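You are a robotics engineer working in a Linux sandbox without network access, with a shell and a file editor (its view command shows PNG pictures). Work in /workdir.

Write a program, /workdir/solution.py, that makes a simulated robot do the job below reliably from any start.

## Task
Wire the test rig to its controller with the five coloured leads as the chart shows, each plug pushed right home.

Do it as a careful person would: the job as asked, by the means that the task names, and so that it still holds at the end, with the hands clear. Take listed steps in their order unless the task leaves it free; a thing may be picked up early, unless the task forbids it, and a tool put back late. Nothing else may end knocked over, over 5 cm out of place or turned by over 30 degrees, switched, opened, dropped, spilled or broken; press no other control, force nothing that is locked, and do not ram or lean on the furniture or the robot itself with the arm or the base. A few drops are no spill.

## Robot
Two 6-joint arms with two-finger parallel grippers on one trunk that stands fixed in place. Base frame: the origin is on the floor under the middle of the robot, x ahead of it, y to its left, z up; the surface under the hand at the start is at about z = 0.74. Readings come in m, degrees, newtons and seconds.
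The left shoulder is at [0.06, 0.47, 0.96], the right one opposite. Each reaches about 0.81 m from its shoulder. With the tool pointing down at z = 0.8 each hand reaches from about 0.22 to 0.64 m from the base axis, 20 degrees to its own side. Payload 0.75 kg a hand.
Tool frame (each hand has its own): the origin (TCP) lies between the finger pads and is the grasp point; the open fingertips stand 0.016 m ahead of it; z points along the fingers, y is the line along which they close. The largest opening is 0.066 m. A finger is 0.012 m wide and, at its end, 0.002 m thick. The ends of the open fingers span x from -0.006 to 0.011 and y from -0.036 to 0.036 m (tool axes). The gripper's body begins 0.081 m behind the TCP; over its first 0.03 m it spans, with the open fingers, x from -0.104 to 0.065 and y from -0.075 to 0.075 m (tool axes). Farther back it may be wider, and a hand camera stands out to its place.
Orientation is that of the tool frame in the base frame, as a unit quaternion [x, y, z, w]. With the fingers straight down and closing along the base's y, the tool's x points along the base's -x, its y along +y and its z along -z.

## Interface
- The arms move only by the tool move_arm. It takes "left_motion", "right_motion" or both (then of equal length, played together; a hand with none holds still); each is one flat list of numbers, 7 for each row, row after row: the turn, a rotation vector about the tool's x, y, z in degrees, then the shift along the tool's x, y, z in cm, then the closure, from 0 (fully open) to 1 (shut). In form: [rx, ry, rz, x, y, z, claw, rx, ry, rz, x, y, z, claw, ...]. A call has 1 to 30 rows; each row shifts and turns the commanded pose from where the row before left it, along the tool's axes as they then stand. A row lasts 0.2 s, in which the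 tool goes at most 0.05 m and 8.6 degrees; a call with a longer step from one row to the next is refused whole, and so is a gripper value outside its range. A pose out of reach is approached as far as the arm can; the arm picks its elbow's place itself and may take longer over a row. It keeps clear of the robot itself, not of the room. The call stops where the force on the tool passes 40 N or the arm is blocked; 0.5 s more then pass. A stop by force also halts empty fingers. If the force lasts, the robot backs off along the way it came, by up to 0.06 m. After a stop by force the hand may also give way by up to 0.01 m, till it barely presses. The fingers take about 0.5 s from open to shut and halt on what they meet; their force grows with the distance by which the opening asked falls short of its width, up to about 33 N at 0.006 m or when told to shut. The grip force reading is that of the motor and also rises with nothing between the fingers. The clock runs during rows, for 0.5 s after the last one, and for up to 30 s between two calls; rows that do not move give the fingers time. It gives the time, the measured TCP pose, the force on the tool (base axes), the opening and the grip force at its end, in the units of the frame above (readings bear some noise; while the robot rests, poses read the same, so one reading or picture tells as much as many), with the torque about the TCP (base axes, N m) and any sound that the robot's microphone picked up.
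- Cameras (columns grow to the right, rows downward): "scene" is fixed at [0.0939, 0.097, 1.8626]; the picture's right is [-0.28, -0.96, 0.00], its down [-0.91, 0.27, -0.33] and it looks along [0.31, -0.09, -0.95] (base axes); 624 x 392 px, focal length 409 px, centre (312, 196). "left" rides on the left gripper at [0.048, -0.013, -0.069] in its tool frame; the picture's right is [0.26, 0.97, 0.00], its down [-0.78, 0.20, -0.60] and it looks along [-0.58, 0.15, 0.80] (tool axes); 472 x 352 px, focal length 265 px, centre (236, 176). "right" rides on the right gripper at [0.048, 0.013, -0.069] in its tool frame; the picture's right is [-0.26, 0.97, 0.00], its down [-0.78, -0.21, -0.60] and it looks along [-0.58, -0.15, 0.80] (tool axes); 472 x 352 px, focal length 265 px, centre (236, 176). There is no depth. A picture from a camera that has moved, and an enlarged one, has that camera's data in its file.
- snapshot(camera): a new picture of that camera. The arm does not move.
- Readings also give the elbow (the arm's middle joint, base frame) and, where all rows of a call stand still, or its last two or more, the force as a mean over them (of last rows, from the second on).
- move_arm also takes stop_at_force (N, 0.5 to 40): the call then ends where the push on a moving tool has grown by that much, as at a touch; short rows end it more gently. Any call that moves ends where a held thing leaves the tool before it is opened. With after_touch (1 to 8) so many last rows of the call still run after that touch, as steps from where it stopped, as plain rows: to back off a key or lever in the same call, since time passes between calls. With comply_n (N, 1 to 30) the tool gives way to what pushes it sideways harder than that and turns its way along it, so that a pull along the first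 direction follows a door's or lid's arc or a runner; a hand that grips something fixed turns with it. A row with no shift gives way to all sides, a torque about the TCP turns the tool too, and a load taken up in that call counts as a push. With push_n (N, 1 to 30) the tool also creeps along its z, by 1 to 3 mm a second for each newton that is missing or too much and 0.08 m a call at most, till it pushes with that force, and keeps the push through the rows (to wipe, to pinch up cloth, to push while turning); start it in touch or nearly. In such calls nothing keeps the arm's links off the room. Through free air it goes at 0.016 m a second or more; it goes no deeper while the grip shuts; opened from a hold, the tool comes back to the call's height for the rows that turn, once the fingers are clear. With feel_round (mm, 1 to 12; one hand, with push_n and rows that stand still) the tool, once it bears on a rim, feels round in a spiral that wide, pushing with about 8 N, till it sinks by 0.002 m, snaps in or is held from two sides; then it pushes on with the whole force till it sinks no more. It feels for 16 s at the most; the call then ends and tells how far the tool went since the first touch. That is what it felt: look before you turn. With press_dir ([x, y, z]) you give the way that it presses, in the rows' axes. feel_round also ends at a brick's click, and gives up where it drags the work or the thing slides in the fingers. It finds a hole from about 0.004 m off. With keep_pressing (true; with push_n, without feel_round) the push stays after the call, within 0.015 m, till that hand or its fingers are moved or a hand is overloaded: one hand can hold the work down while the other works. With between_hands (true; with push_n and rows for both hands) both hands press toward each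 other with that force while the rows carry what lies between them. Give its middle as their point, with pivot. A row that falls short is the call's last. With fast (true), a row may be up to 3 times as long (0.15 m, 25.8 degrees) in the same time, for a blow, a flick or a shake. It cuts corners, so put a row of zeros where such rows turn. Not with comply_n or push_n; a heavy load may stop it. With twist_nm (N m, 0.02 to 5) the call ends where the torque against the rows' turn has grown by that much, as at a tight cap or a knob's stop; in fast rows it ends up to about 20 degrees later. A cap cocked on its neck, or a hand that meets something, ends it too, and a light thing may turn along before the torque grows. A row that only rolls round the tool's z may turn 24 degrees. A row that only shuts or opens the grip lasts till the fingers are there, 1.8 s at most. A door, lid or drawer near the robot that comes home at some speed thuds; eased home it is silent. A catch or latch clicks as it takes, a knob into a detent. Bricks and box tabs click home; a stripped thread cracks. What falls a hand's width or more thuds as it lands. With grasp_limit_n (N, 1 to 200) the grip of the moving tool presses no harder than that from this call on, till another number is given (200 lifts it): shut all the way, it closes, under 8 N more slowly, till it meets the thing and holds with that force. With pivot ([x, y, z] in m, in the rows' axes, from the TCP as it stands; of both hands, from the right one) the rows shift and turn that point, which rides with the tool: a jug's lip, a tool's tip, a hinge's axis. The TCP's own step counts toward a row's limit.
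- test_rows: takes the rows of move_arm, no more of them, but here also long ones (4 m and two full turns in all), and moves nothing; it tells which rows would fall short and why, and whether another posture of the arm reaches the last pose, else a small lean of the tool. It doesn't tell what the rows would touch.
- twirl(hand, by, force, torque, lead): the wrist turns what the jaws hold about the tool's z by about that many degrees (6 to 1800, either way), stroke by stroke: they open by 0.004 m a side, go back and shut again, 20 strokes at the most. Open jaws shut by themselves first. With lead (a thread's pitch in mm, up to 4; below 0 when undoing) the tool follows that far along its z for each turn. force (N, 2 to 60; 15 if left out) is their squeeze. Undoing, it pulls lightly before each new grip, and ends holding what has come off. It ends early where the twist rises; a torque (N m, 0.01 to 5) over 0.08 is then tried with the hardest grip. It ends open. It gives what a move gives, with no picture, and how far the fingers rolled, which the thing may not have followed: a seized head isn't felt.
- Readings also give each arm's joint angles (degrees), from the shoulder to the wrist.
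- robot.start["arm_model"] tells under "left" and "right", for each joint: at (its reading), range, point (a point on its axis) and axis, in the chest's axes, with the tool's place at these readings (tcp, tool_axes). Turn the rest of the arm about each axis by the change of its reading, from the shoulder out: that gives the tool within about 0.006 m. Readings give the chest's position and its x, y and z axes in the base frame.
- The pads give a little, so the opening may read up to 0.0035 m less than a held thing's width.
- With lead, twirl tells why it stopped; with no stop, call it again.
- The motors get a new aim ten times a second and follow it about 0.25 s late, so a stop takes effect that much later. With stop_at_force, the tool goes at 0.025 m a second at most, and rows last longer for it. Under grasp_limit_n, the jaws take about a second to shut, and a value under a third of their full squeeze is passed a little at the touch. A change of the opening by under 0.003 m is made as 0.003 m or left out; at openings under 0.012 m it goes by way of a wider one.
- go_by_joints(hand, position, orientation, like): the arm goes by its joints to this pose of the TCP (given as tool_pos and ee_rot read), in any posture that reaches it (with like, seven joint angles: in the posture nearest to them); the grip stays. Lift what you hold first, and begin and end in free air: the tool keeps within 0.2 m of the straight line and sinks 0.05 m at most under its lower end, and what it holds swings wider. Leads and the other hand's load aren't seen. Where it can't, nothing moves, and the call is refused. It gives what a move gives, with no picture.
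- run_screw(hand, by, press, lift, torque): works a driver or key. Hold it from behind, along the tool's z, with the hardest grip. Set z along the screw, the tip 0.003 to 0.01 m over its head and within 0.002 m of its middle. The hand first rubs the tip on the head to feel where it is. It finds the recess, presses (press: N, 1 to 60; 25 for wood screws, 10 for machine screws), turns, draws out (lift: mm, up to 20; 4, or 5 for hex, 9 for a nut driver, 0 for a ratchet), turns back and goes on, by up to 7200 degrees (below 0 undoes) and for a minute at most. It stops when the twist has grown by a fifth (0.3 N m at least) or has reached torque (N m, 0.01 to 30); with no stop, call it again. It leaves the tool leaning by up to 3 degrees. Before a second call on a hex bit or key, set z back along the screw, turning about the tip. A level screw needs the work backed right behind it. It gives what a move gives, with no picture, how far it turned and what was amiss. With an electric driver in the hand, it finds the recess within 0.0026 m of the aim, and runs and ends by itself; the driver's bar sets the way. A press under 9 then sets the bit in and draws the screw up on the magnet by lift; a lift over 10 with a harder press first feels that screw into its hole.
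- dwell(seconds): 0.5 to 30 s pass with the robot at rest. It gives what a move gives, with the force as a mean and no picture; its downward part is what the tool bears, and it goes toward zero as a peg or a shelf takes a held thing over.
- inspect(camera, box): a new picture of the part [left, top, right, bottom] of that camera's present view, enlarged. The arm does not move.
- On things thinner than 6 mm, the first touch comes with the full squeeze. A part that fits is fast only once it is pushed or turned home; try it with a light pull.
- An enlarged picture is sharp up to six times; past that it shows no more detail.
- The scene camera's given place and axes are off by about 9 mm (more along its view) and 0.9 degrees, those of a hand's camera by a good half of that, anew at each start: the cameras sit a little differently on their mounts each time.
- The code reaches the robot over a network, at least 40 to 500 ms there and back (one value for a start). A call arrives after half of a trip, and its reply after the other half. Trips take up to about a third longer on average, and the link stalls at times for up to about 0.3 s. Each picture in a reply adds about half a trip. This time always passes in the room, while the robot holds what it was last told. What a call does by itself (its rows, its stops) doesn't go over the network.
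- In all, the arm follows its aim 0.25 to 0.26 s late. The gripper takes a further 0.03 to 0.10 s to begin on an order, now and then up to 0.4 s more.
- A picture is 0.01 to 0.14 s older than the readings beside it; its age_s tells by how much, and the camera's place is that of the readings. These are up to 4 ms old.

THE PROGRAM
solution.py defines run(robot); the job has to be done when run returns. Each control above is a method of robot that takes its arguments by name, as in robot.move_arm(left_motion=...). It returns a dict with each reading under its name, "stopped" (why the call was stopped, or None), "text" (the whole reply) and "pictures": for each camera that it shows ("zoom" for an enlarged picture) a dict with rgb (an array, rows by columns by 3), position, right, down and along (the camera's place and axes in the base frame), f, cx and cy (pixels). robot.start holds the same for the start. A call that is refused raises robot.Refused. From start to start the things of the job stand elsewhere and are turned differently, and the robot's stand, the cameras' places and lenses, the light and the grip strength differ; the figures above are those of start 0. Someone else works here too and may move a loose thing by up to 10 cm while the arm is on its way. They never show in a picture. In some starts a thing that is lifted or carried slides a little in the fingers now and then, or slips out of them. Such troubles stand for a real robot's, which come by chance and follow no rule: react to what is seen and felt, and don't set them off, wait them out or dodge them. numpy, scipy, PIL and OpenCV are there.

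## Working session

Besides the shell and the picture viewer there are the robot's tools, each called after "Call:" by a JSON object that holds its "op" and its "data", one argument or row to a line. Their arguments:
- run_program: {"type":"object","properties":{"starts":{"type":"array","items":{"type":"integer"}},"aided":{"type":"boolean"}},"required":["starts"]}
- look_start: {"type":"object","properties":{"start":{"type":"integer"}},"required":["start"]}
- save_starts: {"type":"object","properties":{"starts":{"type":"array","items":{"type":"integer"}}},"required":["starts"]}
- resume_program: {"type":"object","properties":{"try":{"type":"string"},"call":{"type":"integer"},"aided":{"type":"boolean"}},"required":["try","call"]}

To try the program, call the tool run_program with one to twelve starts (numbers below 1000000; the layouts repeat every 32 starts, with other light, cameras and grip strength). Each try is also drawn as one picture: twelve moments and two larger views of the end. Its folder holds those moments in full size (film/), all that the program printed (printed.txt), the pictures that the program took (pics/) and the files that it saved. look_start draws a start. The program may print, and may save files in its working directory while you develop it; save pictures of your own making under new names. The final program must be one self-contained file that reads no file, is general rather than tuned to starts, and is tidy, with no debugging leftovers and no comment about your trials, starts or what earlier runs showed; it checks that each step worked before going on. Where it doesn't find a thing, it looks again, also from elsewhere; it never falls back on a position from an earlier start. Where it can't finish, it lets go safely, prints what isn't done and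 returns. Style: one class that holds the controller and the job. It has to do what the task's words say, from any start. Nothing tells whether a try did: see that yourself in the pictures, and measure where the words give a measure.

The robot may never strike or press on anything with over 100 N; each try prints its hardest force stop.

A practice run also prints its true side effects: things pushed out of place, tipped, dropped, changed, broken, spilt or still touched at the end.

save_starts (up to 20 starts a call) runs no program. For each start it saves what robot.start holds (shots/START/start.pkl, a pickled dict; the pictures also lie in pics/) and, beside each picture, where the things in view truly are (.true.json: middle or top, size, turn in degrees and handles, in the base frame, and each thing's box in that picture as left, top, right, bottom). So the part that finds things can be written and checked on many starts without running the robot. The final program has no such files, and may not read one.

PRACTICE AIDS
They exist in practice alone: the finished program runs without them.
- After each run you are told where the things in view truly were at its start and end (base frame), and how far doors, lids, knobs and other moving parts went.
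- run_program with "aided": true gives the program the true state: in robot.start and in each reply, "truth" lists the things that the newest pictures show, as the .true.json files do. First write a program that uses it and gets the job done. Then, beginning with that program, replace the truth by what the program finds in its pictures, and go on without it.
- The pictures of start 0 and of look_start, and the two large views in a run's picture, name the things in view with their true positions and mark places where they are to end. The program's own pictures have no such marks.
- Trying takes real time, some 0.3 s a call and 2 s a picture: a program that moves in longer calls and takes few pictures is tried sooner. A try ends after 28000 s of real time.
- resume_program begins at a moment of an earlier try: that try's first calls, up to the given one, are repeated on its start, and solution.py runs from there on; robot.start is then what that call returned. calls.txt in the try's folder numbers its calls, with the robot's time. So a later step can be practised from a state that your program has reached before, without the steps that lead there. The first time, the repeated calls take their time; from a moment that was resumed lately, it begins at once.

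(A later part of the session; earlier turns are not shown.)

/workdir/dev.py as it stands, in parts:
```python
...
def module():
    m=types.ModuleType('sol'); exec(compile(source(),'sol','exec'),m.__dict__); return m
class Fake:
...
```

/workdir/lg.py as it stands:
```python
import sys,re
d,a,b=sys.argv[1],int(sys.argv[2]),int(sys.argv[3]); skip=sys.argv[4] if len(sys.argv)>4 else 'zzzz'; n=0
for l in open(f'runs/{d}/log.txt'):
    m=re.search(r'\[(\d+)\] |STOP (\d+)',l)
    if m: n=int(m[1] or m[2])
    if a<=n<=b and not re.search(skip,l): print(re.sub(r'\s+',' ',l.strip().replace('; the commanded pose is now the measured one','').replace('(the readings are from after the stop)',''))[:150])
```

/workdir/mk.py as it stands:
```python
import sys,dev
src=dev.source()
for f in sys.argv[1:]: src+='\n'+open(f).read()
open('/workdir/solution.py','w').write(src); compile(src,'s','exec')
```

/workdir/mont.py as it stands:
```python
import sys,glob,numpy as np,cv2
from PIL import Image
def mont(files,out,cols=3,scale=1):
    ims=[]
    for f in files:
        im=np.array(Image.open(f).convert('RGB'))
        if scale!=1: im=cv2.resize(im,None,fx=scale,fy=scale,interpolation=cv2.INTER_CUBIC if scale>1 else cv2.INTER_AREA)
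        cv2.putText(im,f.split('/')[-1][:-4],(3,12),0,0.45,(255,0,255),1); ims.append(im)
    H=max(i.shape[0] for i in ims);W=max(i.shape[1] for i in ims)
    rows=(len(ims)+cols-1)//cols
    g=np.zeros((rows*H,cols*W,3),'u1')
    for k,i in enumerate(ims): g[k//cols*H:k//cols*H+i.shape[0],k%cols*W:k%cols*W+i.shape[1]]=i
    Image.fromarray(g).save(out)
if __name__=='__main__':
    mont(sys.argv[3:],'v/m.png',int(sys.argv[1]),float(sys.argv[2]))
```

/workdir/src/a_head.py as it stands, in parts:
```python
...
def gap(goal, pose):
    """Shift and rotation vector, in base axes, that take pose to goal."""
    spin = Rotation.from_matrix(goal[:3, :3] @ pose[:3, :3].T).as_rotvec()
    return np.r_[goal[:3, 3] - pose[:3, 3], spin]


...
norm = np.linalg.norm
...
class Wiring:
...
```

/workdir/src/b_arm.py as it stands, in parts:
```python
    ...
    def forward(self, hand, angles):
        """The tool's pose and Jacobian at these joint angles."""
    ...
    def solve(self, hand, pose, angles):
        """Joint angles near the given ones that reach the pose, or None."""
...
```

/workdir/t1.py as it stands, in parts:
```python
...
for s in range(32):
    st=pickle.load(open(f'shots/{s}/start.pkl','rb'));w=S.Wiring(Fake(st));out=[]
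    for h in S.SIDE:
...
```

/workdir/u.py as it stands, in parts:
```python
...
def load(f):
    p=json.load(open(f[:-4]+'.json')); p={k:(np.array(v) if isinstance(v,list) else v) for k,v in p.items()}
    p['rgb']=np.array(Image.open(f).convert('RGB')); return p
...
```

```bash
cd /workdir; python3 lg.py 014_start0 291 345 | head -60; python3 mont.py 4 0.8 $(ls runs/014_start0/o*.jpg | awk -F'/o' '{n=substr($2,1,3)+0; if(n>=292 && n<=345) print}' | head -12)
```

```text
== [291] t=365.6 right red [ 379.4 -230.9] -85 space [8.9]
[294] sight [ 376.8 -228.4 747.8] ypr [-88.5 0.1 2.8] hits 43 0
[297] settle [-0.8 -1.1 -1.7] [ 0.2 0.4 -0.3] -> [-0.9 -0.3 0.4] [-0.3 0.3 0.1] 2 calls F [1.3, 2.5, 0.7]
[298] sight [ 377.2 -227.4 748.4] ypr [-88.8 1.4 5.9] hits 65 0
[301] settle [-4. -3.4 -5.4] [-0.6 1. -0.2] -> [-0.5 1.7 1. ] [0.2 0.2 0.1] 2 calls F [3.5, 3.4, 3.9]
[301] plan 0 True 0.0 0.060414558786818465
[304] settle [ 0.4 -3.8 -10.9] [0.2 0. 0.2] -> [-0.3 0.4 0.2] [-0.2 0. 0.1] 2 calls F [0.0, 0.7, 4.0]
[305] gripped right 0.0146
[307] settle [-1.5 0.9 -6.7] [-0.2 0.5 -0.1] -> [-1. 1.4 -0.9] [ 0.2 0.3 -0.1] 1 calls F [-10.5, -11.1, 8.6]
[311] sight [ 402.6 -227.2 747.1] ypr [-84.7 0.3 -2. ] hits 35 8
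[314] settle [ 2.2 -1.7 13.1] [ 1. -1. 0.] -> [-0.2 0.1 0.1] [-0.2 0.1 0. ] 2 calls F [10.9, 11.0, -6.5]
[315] sight [ 403. -226.1 748.4] ypr [-84.6 1.9 7.4] hits 67 0
[318] settle [-1.4 -6. -0.5] [-0.7 0.6 -0.1] -> [0.9 1.8 2.7] [ 0.4 -0.5 -0.1] 2 calls F [3.3, 3.0, 0.3]
[318] plan 0 True 0.0 0.045437254374743864
[321] settle [ 1.9 -3.3 -9.4] [ 0.4 -0.6 -0. ] -> [-0.3 -0.1 -0.4] [-0.4 0.2 -0.1] 2 calls F [3.0, 4.6, 3.9]
[322] gripped right 0.0146
[325] settle [12.7 0.8 4.6] [ 0.5 -0.3 0.3] -> [-2.2 -1.8 0.1] [-0.2 0.1 -0.2] 2 calls F [2.6, 3.4, 2.1]
[326] held [517.6 -36.6 790.8] ypr [-0.6 1.1 23.5] hits 39 1
[326] socket [554.1 -39.2 791.6] ypr [-0.8 0. -0. ] hits 41 0
[328] settle [13.3 -1.6 0.7] [-3.5 -1.1 -0.1] -> [-0.8 0.3 0.7] [ 0.1 -0. -0. ] 2 calls F [-14.9, -14.1, 2.4]
[333] settle [5.2 0.3 0.7] [ 0.1 -0. -0. ] -> [0.7 1. 3.8] [ 0.3 -0.2 -0.1] 5 calls F [2.1, 1.9, 0.7]
[333] tip [-3.7 -1. -3.9]
STOP 334 stopped in row 15 (right hand): the force on the tool passed its limit at 40 N 
[334] tip [ 9.6 1.8 -2.4]
[335] held [548.7 -37.8 791.2] ypr [-2. 0.3 17.6] hits 27 19
[335] short 5.4
[335] tip [ 8.6 1.1 -0.5]
STOP 336 stopped in row 5 (right hand): the force on the tool passed its limit at 40 N 
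[336] tip [ 8.8 1.3 -0.9]
[337] held [549. -37.6 791.2] ypr [-2.8 -0.2 17.5] hits 27 20
[337] short 5.1
[337] tip [ 8.8 1. -0.4]
STOP 338 stopped in row 5 (right hand): the force on the tool passed its limit at 40 N 
[338] tip [ 8.9 1.4 -0.7]
[339] held [549.3 -37.4 791.4] ypr [-3.5 -1.1 16.6] hits 29 19
[339] short 4.9
[342] settle [-3.2 0.2 16.4] [4.2 0.3 2.5] -> [ 1.8 1. -1.3] [ 0.2 -0.1 -0.2] 2 calls F [-3.4, -2.8, -5.3]
[343] held [512.6 -39.5 792.6] ypr [ 0.1 0.7 21.1] hits 45 0
[343] socket [554.1 -39.2 791.4] ypr [-0.8 0. -0. ] hits 41 0
[345] settle [18.3 1.1 -1.3] [-1.1 -0.6 -0.8] -> [-1.3 -1.1 0.3] [ 0. -0.1 0. ] 2 calls F [-15.5, -14.5, 2.4]
```

View /workdir/v/m.png

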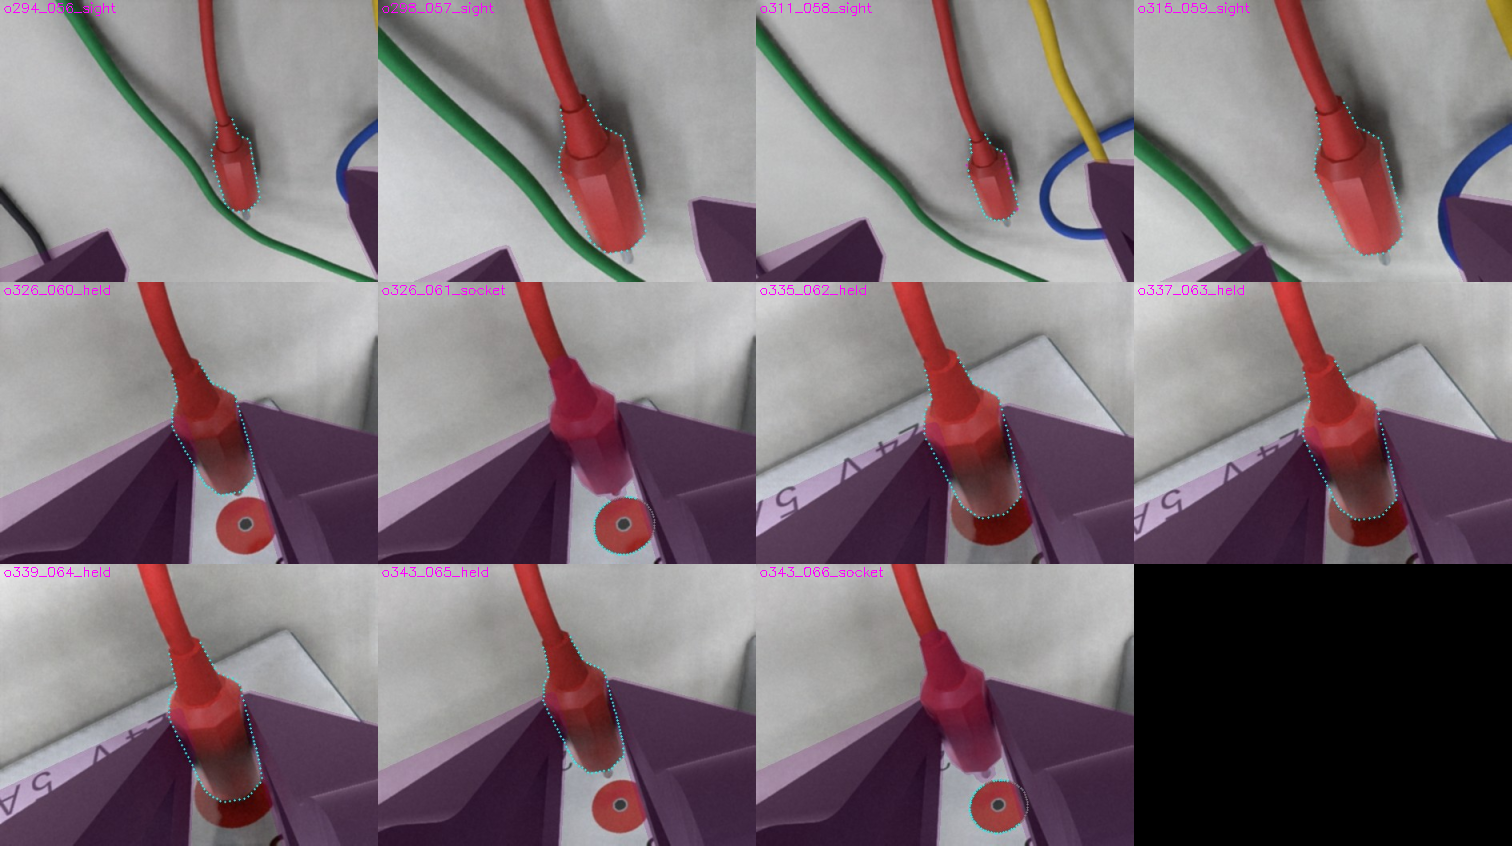

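```bash
cd /workdir; cat > t9.py <<'E'
from dev import *
S=module()
for run,s in(('014_start0',0),('014_start14',14),('014_start1',1)):
  st=pickle.load(open(f'shots/{s}/start.pkl','rb'));w=S.Wiring(Fake(st))
  L=pickle.load(open(f'runs/{run}/moves.pkl','rb'))
  for hand in S.SIDE:
    R=[]
    for a,b in zip(L,L[1:]):
        if a[0]!=hand or b[0]!=hand or a[7] or b[7] or a[8] or b[8] or np.linalg.norm(a[3][:3,3]-b[3][:3,3])>.02: continue
        J=w.forward(hand,b[4])[1]
        d=np.linalg.solve(J,S.gap(b[2],b[3])-S.gap(a[2],a[3]))
        R.append((J,d,np.subtract(b[5],a[5]),np.subtract(b[6],a[6])))
    A=np.vstack([-np.linalg.inv(J).T*d for J,d,F,M in R]).reshape(-1,6,6); F=np.array([r[2] for r in R]);M=np.array([r[3] for r in R])
    k=np.linalg.lstsq(A[:,:3].reshape(-1,6),F.ravel(),rcond=None)[0]
    print(run,hand,len(R),'K from F',k.round(0),'res',(A[:,:3]@k-F).std(0).round(1),F.std(0).round(1),'M pred/act',(A[:,3:]@k).std(0).round(2),M.std(0).round(2))
    D=np.array([r[1] for r in R]); print('   range deg',np.degrees(np.percentile(np.abs(D),95,axis=0)).round(2))
E
python3 t9.py
```

```text
014_start0 left 115 K from F [ 64.  93. 136.  15. -38. -15.] res [3.1 2.3 1.4] [5.1 3.5 2.1] M pred/act [0.51 0.63 0.29] [0.2 0.2 0.1]
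   range deg [0.31 0.94 0.73 1.05 0.56 1.09]
014_start0 right 264 K from F [  38.    8.   54.  -41. -100.   25.] res [6.6 9.  3.1] [7.1 9.7 2.4] M pred/act [0.72 0.5  0.38] [0.26 0.21 0.12]
   range deg [0.34 1.32 1.04 0.64 0.79 0.77]
014_start14 left 76 K from F [ 118.  -17.  128.  -11. -108.  -12.] res [3.4 3.8 1.6] [4.2 4.1 1.2] M pred/act [0.49 0.57 0.33] [0.26 0.16 0.14]
   range deg [0.26 0.33 0.4  0.66 0.6  0.69]
014_start14 right 129 K from F [ 48.  52. 157.   1. -22.  -2.] res [2.4 2.3 1.7] [3.6 3.2 1.8] M pred/act [0.4  0.48 0.18] [0.23 0.18 0.13]
   range deg [0.46 0.6  0.54 1.42 0.63 1.47]
014_start1 left 97 K from F [-0. -0.  0. -0. -0.  0.] res [5.3 4.1 2.9] [5.3 4.1 2.9] M pred/act [0.03 0.04 0.07] [0.25 0.26 0.12]
   range deg [ 51.22  69.4   28.88 116.86  53.64 357.04]
014_start1 right 168 K from F [19.  8. -3. -3.  3. -1.] res [6.2 7.8 2.1] [6.3 7.8 2. ] M pred/act [0.16 0.3  0.09] [0.29 0.29 0.14]
   range deg [0.46 2.84 2.01 1.28 1.55 1.33]
```

```bash
cd /workdir; wc -l src/*.py rec.py mk.py; cat src/a_head.py src/b_arm.py
```

```text
  106 src/a_head.py
  128 src/b_arm.py
  186 src/c_see.py
  137 src/d_find.py
   64 src/e_job.py
  395 src/f_job.py
   55 rec.py
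    4 mk.py
 1075 total
"""Wire the test rig to its controller with the five coloured leads.

The scene camera shows where the boxes and the loose plugs lie.  Each hand
camera is calibrated on its own fingers and then measures plugs and sockets by
fitting their outlines.  The left hand serves the rig, the right hand the
controller.  Lengths are in metres; poses are 4 x 4 matrices in the base frame.
"""
from types import SimpleNamespace

import cv2
import numpy as np
from scipy.optimize import least_squares
from scipy.spatial.transform import Rotation

TABLE = 0.74
SIDE = {"left": 1.0, "right": -1.0}
JOINTS = [0, 1, 3, 4, 5, 6]

# A plug's frame: origin in the middle of its front face, x along the pin.
PLUG_RADIUS, PLUG_BODY, PLUG_LENGTH = 0.0074, 0.0275, 0.041
PIN = {"red": 0.014, "black": 0.014, "yellow": 0.009, "green": 0.009, "blue": 0.009}
CHART = {"red": (0, 0), "black": (1, 1), "yellow": (2, 3), "green": (3, 4), "blue": (4, 2)}

# A box's frame: origin in the middle of its front bottom edge, x into the box.
RIG = dict(name="rig", width=0.39, depth=0.17, height=0.085, socket_height=0.05,
           sockets=(0.155, 0.09, 0.0, -0.075, -0.15), machinery=(0.04, 0.21))
CONTROLLER = dict(name="controller", width=0.34, depth=0.16, height=0.125, socket_height=0.05,
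                  sockets=(0.13, 0.07, -0.01, -0.07, -0.13), machinery=(0.14, 0.3))
BOX_SPACING = 0.421
DISC_RADIUS = 0.0115

# Corners of a finger in the tool frame, y counted outward from its pad.
TIP_BACK, TIP_OUTER, TIP_FRONT = (0.008, 0, 0.016), (0.008, 0.0019, 0.016), (-0.0018, 0, 0.016)
RIDGE_BACK, RIDGE_FRONT = (0.014, 0.015, -0.014), (-0.0127, 0.003, -0.014)
KNUCKLE = ((0.02, 0.028, -0.044), (0.03, 0.006, -0.044), (-0.0236, 0.006, -0.044),
           (0.026, 0.03, -0.06), (0.026, 0.007, -0.06), (-0.02, 0.007, -0.06))
HEEL = (0.011, 0.0019, 0.016)
FULL_OPENING = 0.066
# Edges of the gripper's rail, housing and camera, as x, half width and z.
BODY = ((-0.025, 0.076, -0.078), (0.025, 0.076, -0.078), (-0.025, 0.076, -0.1), (0.025, 0.076, -0.1),
        (-0.104, 0.04, -0.1), (-0.113, 0.04, -0.123), (-0.06, 0.04, -0.09), (0.066, 0.035, -0.06))

TILT = 25.0
GRIP_BACK = 0.016
HOME_GAP = 0.0015


def frame(position=(0, 0, 0), rotation=None):
    pose = np.eye(4)
    pose[:3, 3] = position
    if rotation is not None:
        pose[:3, :3] = rotation
    return pose


def turn(axes, *degrees):
    """The pose turned about its own axes, one after the other."""
    angles = degrees if len(degrees) > 1 else degrees[0]
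    return frame(rotation=Rotation.from_euler(axes.upper(), angles, degrees=True).as_matrix())


def carry(pose, points):
    return np.asarray(points) @ pose[:3, :3].T + pose[:3, 3]


def gap(goal, pose):
    """Shift and rotation vector, in base axes, that take pose to goal."""
    spin = Rotation.from_matrix(goal[:3, :3] @ pose[:3, :3].T).as_rotvec()
    return np.r_[goal[:3, 3] - pose[:3, 3], spin]


def nudge(pose, change):
    """The inverse of gap."""
    spin = Rotation.from_rotvec(change[3:]).as_matrix()
    return frame(pose[:3, 3] + change[:3], spin @ pose[:3, :3])


def heading(pose):
    return np.degrees(np.arctan2(pose[1, 0], pose[0, 0]))


def attitude(tilt, roll=0.0):
    """The tool's axes in the frame of a plug that it holds from above."""
    return turn("xy", roll, 180.0 - tilt)


inverse = np.linalg.inv
norm = np.linalg.norm


class Setback(Exception):
    """A step did not work."""


class Wiring:
    def __init__(self, robot):
        self.robot = robot
        self.state = robot.start
        self.arms = {hand: self.describe_arm(hand) for hand in SIDE}
        self.boxes = {"left": SimpleNamespace(**RIG, surveyed=False),
                      "right": SimpleNamespace(**CONTROLLER, surveyed=False)}
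        self.scene = self.view_of(robot.start["pictures"]["scene"])
        self.plugged = set()
        self.table = None
        self.troubles = []

    # ------------------------------------------------------------------ arms

    def describe_arm(self, hand):
        start = self.robot.start
        model = {key: np.array(value) for key, value in start["arm_model"][hand].items()}
        chest = frame(start["chest position"], np.transpose(start["chest axes"]))
        axes = model["axis"][JOINTS] @ chest[:3, :3].T
        picture = self.view_of(start["pictures"][hand])
        reading = self.reading(hand)
        return SimpleNamespace(
            axes=axes / norm(axes, axis=1)[:, None], points=carry(chest, model["point"][JOINTS]),
            rest=np.radians(model["at"][JOINTS]), limits=np.radians(model["range"][JOINTS]),
            tool=reading, aim=reading, claw=0.0, offsets=np.zeros(6),
            lens=picture, mount=inverse(reading) @ picture.pose)

    def reading(self, hand):
        rotation = Rotation.from_quat(self.state[hand + "_ee_rot"]).as_matrix()
        return frame(self.state[hand + "_tool_pos"], rotation)

    def pose(self, hand):
        """The tool's true pose: its reading, corrected for the joints' offsets."""
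        return nudge(self.reading(hand), self.error(hand, self.joints(hand)))

    def error(self, hand, angles):
        return self.forward(hand, angles)[1] @ self.arms[hand].offsets

    def opening(self, hand):
        return self.state[hand + "_opening"]

    def joints(self, hand):
        return np.radians(self.state[hand + "_joint angles"])[JOINTS]

    def forward(self, hand, angles):
        """The tool's pose and Jacobian at these joint angles."""
        arm, link, lines = self.arms[hand], np.eye(4), []
        spins = Rotation.from_rotvec(arm.axes * (angles - arm.rest)[:, None]).as_matrix()
        for axis, point, spin in zip(arm.axes, arm.points, spins):
            lines.append((link[:3, :3] @ axis, carry(link, point)))
            link = link @ frame(point - spin @ point, spin)
        tool = link @ arm.tool
        axes, points = np.swapaxes(lines, 0, 1)
        return tool, np.hstack([np.cross(axes, tool[:3, 3] - points), axes]).T

    def solve(self, hand, pose, angles):
        """Joint angles near the given ones that reach the pose, or None."""
        for _ in range(30):
            tool, jacobian = self.forward(hand, angles)
            miss = gap(pose, tool)
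            if np.abs(miss).max() < 1e-5:
                return angles
            step = np.linalg.solve(jacobian.T @ jacobian + 1e-6 * np.eye(6), jacobian.T @ miss)
            angles = angles + step * min(1.0, 0.4 / np.abs(step).max())
        return None

    def spare_reach(self, hand, pose):
        """How many degrees the joints stay inside their ranges at this pose."""
        arm = self.arms[hand]
        angles = self.solve(hand, pose, arm.rest)
        if angles is None:
            return -90.0
        angles = angles - arm.offsets
        spare = np.minimum(angles - arm.limits[:, 0], arm.limits[:, 1] - angles)
        return np.degrees(min(spare.min(), (angles[2] - np.radians(25)) / 2, angles[4]))

    def rows_to(self, hand, aims, stride):
        """Rows that take the commanded pose through these poses."""
        arm, rows = self.arms[hand], []
        for aim in aims:
            whole = gap(aim, arm.aim)
            count = max(1, int(np.ceil(max(norm(whole[:3]) / stride, norm(whole[3:]) / 0.14))))
            for _ in range(count):
                back = arm.aim[:3, :3].T / count
                row = [*np.degrees(back @ whole[3:]), *(100 * back @ whole[:3]), arm.claw]
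                arm.aim = nudge(arm.aim, whole / count)
                rows.append([float(value) for value in row])
        return rows

    def play(self, rows, **options):
        """Send rows to one or both hands; returns why they were stopped, or None."""
        length = max(map(len, rows.values()))
        for hand, own in rows.items():
            own += [[0.0] * 6 + [self.arms[hand].claw]] * (length - len(own))
        for first in range(0, length, 30):
            motions = {hand + "_motion": sum(own[first:first + 30], []) for hand, own in rows.items()}
            self.state = self.robot.move_arm(**motions, **options)
            if self.state["stopped"]:
                for hand in rows:
                    self.arms[hand].aim = self.reading(hand)
                return self.state["stopped"]
        return None

    def move(self, hand, *poses, stride=0.04):
        """Go through these poses; the tool comes to rest a few millimetres short."""
        aims, angles = [], self.joints(hand)
        for pose in poses:
            solved = self.solve(hand, pose, angles)
            angles = angles if solved is None else solved
            aims.append(nudge(pose, -self.error(hand, angles)))
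        stopped = self.play({hand: self.rows_to(hand, aims, stride)})
        if stopped:
            raise Setback(stopped)

    def shift(self, hand, change, stride=0.01, **options):
        """Move by a small shift and turn, on top of what the command leads by now."""
        rows = self.rows_to(hand, [nudge(self.arms[hand].aim, change)], stride)
        return self.play({hand: rows}, **options)

    def settle(self, hand, goal, within=0.0007, tries=4):
        """Work the tool onto the goal against the joints' friction."""
        for _ in range(tries):
            miss = gap(goal, self.pose(hand))
            if norm(miss[:3]) < within and norm(miss[3:]) < 0.01 + 5 * within:
                return
            if self.shift(hand, miss):
                raise Setback(self.state["stopped"])

    def set_claw(self, hand, opening):
        """Set the opening that the fingers take during the next move."""
        self.arms[hand].claw = float(np.clip(1 - opening / FULL_OPENING, 0, 1))

    def set_opening(self, hand, opening):
        self.set_claw(hand, opening)
        self.shift(hand, np.zeros(6))


    def note(self, *args):
        pass
```

```bash
cd /workdir; cat src/c_see.py src/d_find.py
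```

```text
    # -------------------------------------------------------------- pictures

    @staticmethod
    def view_of(picture):
        """A picture with its camera, coloured so that the table and panels read 1, 1, 1."""
        axes = np.column_stack([picture["right"], picture["down"], picture["along"]])
        rgb = picture["rgb"].astype(np.float32) + 1
        pixels = rgb[::4, ::4].reshape(-1, 3)
        pale = pixels[pixels.min(axis=1) > 0.55 * pixels.max(axis=1)]
        level = pale.mean(axis=1)
        white = np.median(pale[level > 0.65 * np.percentile(level, 90)], axis=0)
        return SimpleNamespace(
            rgb=cv2.GaussianBlur(rgb / white, (0, 0), 0.7), hidden=np.zeros(rgb.shape[:2], np.uint8),
            pose=frame(picture["position"], Rotation.from_matrix(axes).as_matrix()),
            focal=picture["f"], centre=np.array([picture["cx"], picture["cy"]]),
            size=np.array(rgb.shape[1::-1]))

    def look(self, camera, at=None):
        """A new picture, enlarged to just take in the given points if there are any."""
        arm = self.arms.get(camera)
        lens = SimpleNamespace(**vars(arm.lens if arm else self.scene))
        if arm:
            lens.pose = self.pose(camera) @ arm.mount
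        if at is None:
            view = self.view_of(self.robot.snapshot(camera=camera)["pictures"][camera])
        else:
            pixels = np.clip(self.project(lens, at), 0, lens.size)
            half = lens.size * np.clip((np.ptp(pixels, axis=0) / lens.size).max(), 0.2, 1) / 2
            middle = np.clip((pixels.min(axis=0) + pixels.max(axis=0)) / 2, half, lens.size - half)
            box = [int(round(value)) for value in (*(middle - half), *(middle + half))]
            view = self.view_of(self.robot.inspect(camera=camera, box=box)["pictures"]["zoom"])
        view.pose = lens.pose
        if arm:
            self.hide_fingers(view, self.pose(camera), self.opening(camera))
        return view

    @staticmethod
    def project(view, points):
        local = carry(inverse(view.pose), points)
        return view.centre + view.focal * local[..., :2] / np.maximum(local[..., 2:], 1e-3)

    @staticmethod
    def sample(image, pixels, outside=np.nan):
        grid = np.clip(pixels - 0.5, -9, 9999).astype(np.float32).reshape(len(pixels), -1, 2)
        values = cv2.remap(image, grid, None, cv2.INTER_LINEAR, borderValue=(outside,) * 4)
        return values.reshape(pixels.shape[:-1] + image.shape[2:])

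    def hide(self, view, corners, margin=0.0):
        """Mark a convex solid as something that the picture cannot see past."""
        hull = cv2.convexHull(np.clip(self.project(view, corners), -9999, 9999).astype(np.int32))
        cv2.fillConvexPoly(view.hidden, hull, 1)
        cv2.polylines(view.hidden, [hull], True, 1, 1 + int(2 * margin * view.focal))

    @staticmethod
    def finger(corners, side, opening):
        return (np.array(corners) + (0, opening / 2, 0)) * (1, side, 1)

    def hide_fingers(self, view, tool, opening):
        for side in (-1, 1):
            corners = self.finger((TIP_BACK, TIP_OUTER, TIP_FRONT, *KNUCKLE), side, opening)
            self.hide(view, carry(tool, corners), margin=0.007)

    def flatten(self, view, points):
        """The picture's colours at a grid of points; NaN where it does not show them."""
        pixels = self.project(view, points)
        rgb = self.sample(view.rgb, pixels)
        rgb[self.sample(view.hidden, pixels, 1) > 0] = np.nan
        return rgb

    @staticmethod
    def is_colour(rgb, colour):
        red, green, blue = np.moveaxis(np.log(rgb + 0.05), -1, 0)
        if colour == "black":
            return (rgb.max(axis=-1) < 0.5) & (np.ptp([red, green, blue], axis=0) < 0.45)
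        if colour == "red":
            return (red - green > 0.55) & (green - blue < 0.3)
        if colour == "yellow":
            return (green - blue > 0.45) & (red - green > -0.1)
        if colour == "green":
            return (green - red > 0.4) & (green - blue > 0.12)
        return (blue - red > 0.65) & (blue - green > 0.35)

    @staticmethod
    def strength(view, colour):
        """An image that is high on this colour and low on the table and the panels."""
        weights = {"red": (1, -0.5, -0.5), "yellow": (0.5, 0.5, -1), "green": (-1, 1, 0),
                   "blue": (-0.7, -0.3, 1), "black": (-0.2, -0.5, -0.3)}
        return view.rgb @ np.float32(weights[colour])

    def fit(self, view, image, outline, prior, spread, start=None, reach=0.03, contrast=0.03):
        """Fit a thing's outline to the edges where the image falls off.

        outline(pose) gives short segments in the thing's frame, clockwise in the
        picture.  spread is how far the pose may be off the prior, along (m) and
        about (degrees) its own axes; reach is the angle within which edges are
        sought at first.  Returns the pose and, for each segment, whether an edge
        lies on it (1), none does (0) or it is out of sight (NaN).
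        """
        pose = prior if start is None else start
        stiffness = 1 / np.r_[spread[:3], np.radians(spread[3:])] ** 2
        noise = 0.25 + view.focal / 2000
        for radius in np.geomspace(max(reach * view.focal, 4 * noise), 4 * noise, 6):
            segments = outline(pose)
            points = segments.mean(axis=1)
            ends = self.project(view, carry(pose, segments))
            along = ends[:, 1] - ends[:, 0]
            normals = along[:, ::-1] * (1, -1) / (norm(along, axis=1)[:, None] + 1e-9)
            pixels = self.project(view, carry(pose, points))
            edges, found, seen = self.find_edges(view, image, pixels, normals, radius, contrast)
            for _ in range(3):
                local = carry(inverse(view.pose) @ pose, points)
                misses = np.sum((self.project(view, carry(pose, points)) - edges) * normals, axis=1)
                slope = np.c_[normals, -np.sum(normals * local[:, :2], axis=1) / local[:, 2]]
                slope = (slope * view.focal / local[:, 2:]) @ view.pose[:3, :3].T @ pose[:3, :3]
                jacobian = np.c_[slope, np.cross(points, slope)]
                weights = found / (1 + (3 * misses / radius) ** 2) / (radius / 2) ** 2
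                drift = (gap(pose, prior).reshape(2, 3) @ pose[:3, :3]).ravel()
                step = np.linalg.solve((jacobian.T * weights) @ jacobian + np.diag(stiffness),
                                       -jacobian.T @ (weights * misses) - stiffness * drift)
                pose = nudge(pose, (step.reshape(2, 3) @ pose[:3, :3].T).ravel())
        return pose, np.where(seen, found & (np.abs(misses) < 2.5 * noise), np.nan)

    def find_edges(self, view, image, pixels, normals, radius, contrast):
        """The steepest fall of the image along each normal, within the radius."""
        offsets = np.arange(-np.ceil(radius) - 1.5, np.ceil(radius) + 2, 0.5)
        lines = pixels[:, None] + offsets[:, None] * normals[:, None]
        profile = self.sample(image, lines)
        profile[self.sample(view.hidden, lines, 1) > 0] = np.nan
        fall = np.nan_to_num(profile[:, :-4] - profile[:, 4:])
        offsets = offsets[2:-2]
        best = 1 + np.argmax((fall * np.exp(-0.5 * (offsets / radius) ** 2))[:, 1:-1], axis=1)
        before, peak, after = (fall[np.arange(len(fall)), best + k] for k in (-1, 0, 1))
        fine = np.clip((before - after) / np.minimum(2 * (before + after - 2 * peak), -1e-6), -1, 1)
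        edges = pixels + (offsets[best] + fine / 2)[:, None] * normals
        middle = profile.shape[1] // 2
        seen = ~np.isnan(profile[:, middle - 4:middle + 5]).any(axis=1)
        return edges, (peak > contrast) & (before != 0) & (after != 0), seen

    def best_fit(self, view, image, outline, prior, spread, shifts, **options):
        """The fit with the most edges, from starts shifted along the prior's axes."""
        fits = [self.fit(view, image, outline, prior, spread, prior @ frame(shift), **options)
                for shift in shifts]
        return max(fits, key=lambda fit: np.nansum(fit[1]))

    @staticmethod
    def split(start, end, count):
        points = np.linspace(start, end, count + 1)
        return np.stack([points[:-1], points[1:]], axis=1)

    @staticmethod
    def ring(x, radius, count):
        """Points round the x axis, clockwise when seen along it."""
        angles = (np.arange(count) + 0.5) * 2 * np.pi / count
        return np.c_[np.full(count, x), radius * np.cos(angles), radius * np.sin(angles)]

    def circle(self, centre, radius, count):
        points = self.ring(0.0, radius / np.cos(np.pi / count), count) + centre
        return np.stack([points, np.roll(points, -1, axis=0)], axis=1)

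    def plug_solids(self):
        corner = 1 / np.cos(np.pi / 8)
        body = [(0.0, PLUG_RADIUS), (-PLUG_BODY, PLUG_RADIUS), (-PLUG_BODY - 0.003, 0.005)]
        sleeve = [(-PLUG_BODY - 0.003, 0.0045), (-PLUG_LENGTH, 0.0028)]
        return (np.vstack([self.ring(x, radius * corner, 8) for x, radius in body]),
                np.vstack([self.ring(x, radius, 16) for x, radius in sleeve]))

    def plug_outline(self, view):
        solids = self.plug_solids()

        def outline(pose):
            pixels = [self.project(view, carry(pose, solid)).astype(np.float32) for solid in solids]
            hulls = [cv2.convexHull(own, returnPoints=False)[:, 0] for own in pixels]
            segments = []
            for own, other in ((0, 1), (1, 0)):
                for a, b in zip(hulls[own], np.roll(hulls[own], -1)):
                    if max(solids[own][[a, b], 0]) < -PLUG_LENGTH + 0.001:
                        continue
                    count = int(norm(pixels[own][a] - pixels[own][b]) / view.focal / 0.011 + 0.5)
                    pieces = self.split(solids[own][a], solids[own][b], count)
                    middles = self.split(pixels[own][a], pixels[own][b], count).mean(axis=1)
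                    cover = pixels[other][hulls[other]]
                    segments += [piece for piece, middle in zip(pieces, middles.tolist())
                                 if cv2.pointPolygonTest(cover, middle, True) < -1]
            return np.array(segments or np.zeros((1, 2, 3)))
        return outline

    # --------------------------------------------------------------- finding

    def calibrate_camera(self, hand, view):
        """Find the hand camera's true place on the gripper from its open fingers."""
        segments = []
        for side in (-1, 1):
            back, outer, front, ridge_back, ridge_front = self.finger(
                (TIP_BACK, TIP_OUTER, TIP_FRONT, RIDGE_BACK, RIDGE_FRONT), side, self.opening(hand))
            lines = [self.split(outer, ridge_back, 20)[1:], self.split(front, back, 10)[2:-2],
                     self.split(ridge_front, front, 20)[:-1]]
            segments.append(np.vstack(lines)[:, ::side])
        segments = np.vstack(segments)
        view.hidden[:] = 0
        shifts = np.mgrid[-2:3, -2:3, -2:3].reshape(3, -1).T * 0.006
        tool, hits = self.best_fit(view, self.strength(view, "black"), lambda pose: segments,
                                   self.pose(hand), [0.008] * 3 + [0.3] * 3,
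                                   shifts[norm(shifts, axis=1) < 0.0125], reach=0.06)
        if np.nanmean(hits) < 0.75:
            raise Setback(f"the {hand} camera does not show its fingers clearly")
        self.arms[hand].mount = inverse(tool) @ view.pose

    @staticmethod
    def table_grid(x_range, y_range, height, cell):
        x, y = np.meshgrid(np.arange(*x_range, cell), np.arange(*y_range, cell), indexing="ij")
        return np.stack([x, y, np.full_like(x, height)], axis=-1)

    @staticmethod
    def blobs(mask, width, bridge=1):
        """The parts of a mask that are at least so many cells wide, largest first."""
        mask = mask.astype(np.uint8)
        for kind, size in ((cv2.MORPH_CLOSE, bridge), (cv2.MORPH_OPEN, width)):
            mask = cv2.morphologyEx(mask, kind, cv2.getStructuringElement(cv2.MORPH_ELLIPSE, (size, size)))
        count, labels, stats, _ = cv2.connectedComponentsWithStats(mask)
        return [labels == k for k in sorted(range(1, count), key=lambda k: -stats[k, 4])]

    def find_boxes(self, view):
        """Place the controller by its teal lid, and the rig roughly beside it."""
        box, cell = self.boxes["right"], 0.002
        grid = self.table_grid((0.3, 0.95), (-0.7, 0.7), TABLE + box.height, cell)
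        red, green, blue = np.moveaxis(self.flatten(view, grid), -1, 0)
        teal = (blue > 1.35 * red) & (green > 1.2 * red) & (green < 0.7)
        for lid in self.blobs(teal, 15, bridge=9)[:3]:
            points = grid[lid][:, :2]
            far = [points[points[:, 1] == y, 0].max() for y in np.unique(points[:, 1])]
            across = np.unique(points[:, 1])
            if not (0.9 < np.ptp(across) / box.width < 1.2 and 0.85 < lid.sum() * cell ** 2 / box.width / box.depth < 1.3):
                continue
            yaw = -np.degrees(np.arctan(np.polyfit(across[25:-25], far[25:-25], 1)[0]))
            local = points @ turn("z", yaw)[:2, :2]
            low, high = np.percentile(local, [1, 99], axis=0)
            # The box's teal flank shows on the side toward the camera, so the other side counts.
            seen_from_left = view.pose[1, 3] > points[:, 1].mean()
            middle = low[1] + 0.49 * box.width if seen_from_left else high[1] - 0.49 * box.width
            box.pose = turn("z", yaw) @ frame((high[0] - 0.99 * box.depth, middle, TABLE))
            self.boxes["left"].pose = box.pose @ frame((0, BOX_SPACING, 0))
            return
        raise Setback("the controller is not in sight")

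    def socket(self, hand, index):
        box = self.boxes[hand]
        return box.pose @ frame((0, box.sockets[index], box.socket_height))

    def discs_in(self, view, plane):
        """Where dark discs of a socket's size show near a plane's y axis, in its frame."""
        y, z = np.meshgrid(np.arange(-0.2, 0.2, 0.001), np.arange(-0.06, 0.06, 0.001), indexing="ij")
        grid = np.stack([0 * y, y, z], axis=-1)
        grey = np.log(self.flatten(view, carry(plane, grid))[..., 1] + 0.1)
        inner, outer = ([np.roll(grey, step, axis=(0, 1))
                         for step in np.round(self.ring(0, radius, 16)[:, 1:]).astype(int)]
                        for radius in (7.5, 15))
        rims = np.sort(np.nan_to_num(np.subtract(outer, inner)), axis=0)[3]
        return [grid[blob].mean(axis=0) for blob in self.blobs(rims > 0.08, 3)]

    def fit_panel(self, hand, view, index, spread):
        """A socket's pose, from the outlines of all the sockets in the picture."""
        box, prior = self.boxes[hand], self.socket(hand, index)
        centres = np.array([(0, y - box.sockets[index], 0) for y in box.sockets])
        segments = np.vstack([self.circle(centre, DISC_RADIUS, 32) for centre in centres])
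        discs = self.discs_in(view, prior)
        shifts = [disc - centre for disc in discs for centre in centres if norm(disc - centre) < 2 * spread]
        if not shifts:
            return None
        sketch = np.zeros(view.hidden.shape, np.float32)
        for disc in discs:
            rim = carry(prior, self.ring(0, DISC_RADIUS, 24) + disc)
            cv2.fillConvexPoly(sketch, self.project(view, rim).astype(np.int32), 1.0)
        spreads, fits = [spread] * 3 + [4] * 3, []
        for shift in shifts:
            pose = prior @ frame(shift)
            for image, reach in ((cv2.blur(sketch, (3, 3)), 0.08), (self.strength(view, "black"), 0.012)):
                pose, hits = self.fit(view, image, lambda pose: segments, prior, spreads, pose, reach)
            fits.append((pose, hits))
        pose, hits = max(fits, key=lambda fit: np.nansum(fit[1]))
        counts = np.nansum(hits.reshape(len(centres), -1), axis=1)
        if np.sum(counts > 12) < 3 or np.nanmean(hits) < 0.85:
            return None
        # The red socket tells the row's sockets from one another.
        rgb = self.flatten(view, carry(pose, [self.ring(0, 0.007, 12) + centre for centre in centres]))
        reds = np.sum(rgb[..., 0] > 1.35 * rgb[..., 1], axis=1) > 3
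        if reds[1:].any() or not (reds[0] or box.surveyed and counts[0] < 20):
            return None
        return pose

    def on_free_table(self, view, grid):
        """Where the picture shows the table top in front of and beside the boxes."""
        mask = SimpleNamespace(**{**vars(view), "hidden": np.zeros_like(view.hidden)})
        for box in self.boxes.values():
            corners = [(x, y * box.width / 2, z) for x in (0.004, box.depth + 0.1) for y in (-1, 1)
                       for z in (0, box.height)]
            self.hide(mask, carry(box.pose, corners))
        return self.sample(mask.hidden, self.project(view, grid), 1) == 0

    def plugs_in(self, rgb, grid, colour):
        """Poses of the plugs of this colour in a picture flattened onto the table, best first."""
        mask = self.is_colour(rgb, colour)
        unlike = np.where(np.isnan(rgb[..., 0]), 0.5, mask).astype(np.float32)
        body = [(x, y, 0) for x in np.arange(-0.026, 0, 0.004) for y in (-0.004, 0, 0.004)]
        tail = [(x, 0, 0) for x in np.arange(-0.05, -0.031, 0.001)]
        beside = [(x, y, 0) for x in np.arange(-0.042, 0.01, 0.004) for y in (-0.0125, 0.0125)]
        ahead = [(x, y, 0) for x in (0.008, 0.012, 0.016, 0.02) for y in (-0.004, 0, 0.004)]

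        def likeness(plug):
            shares = [self.at(unlike, grid, carry(plug, part), 0.5).mean() for part in (body, tail, beside, ahead)]
            return np.dot(shares, (1.0, 0.3, -1.2, -0.3))

        plugs = []
        for blob in self.blobs(mask, 9)[:12]:
            if 200 < blob.sum() < 1300:
                axis = np.linalg.eigh(np.cov(grid[blob][:, :2].T))[1][:, 1]
                middle = frame(grid[blob].mean(axis=0)) @ turn("z", np.degrees(np.arctan2(axis[1], axis[0])))
                plugs.append(max((middle @ turn("z", yaw) @ frame((0.016, 0, 0)) for yaw in (0, 180)), key=likeness))
        return sorted((plug for plug in plugs if likeness(plug) > 0.55), key=likeness, reverse=True)

    def at(self, image, grid, points, outside):
        """Values of an image of the table at these points."""
        return self.sample(image, (points - grid[0, 0])[..., 1::-1] / 0.001 + 0.5, outside)
```

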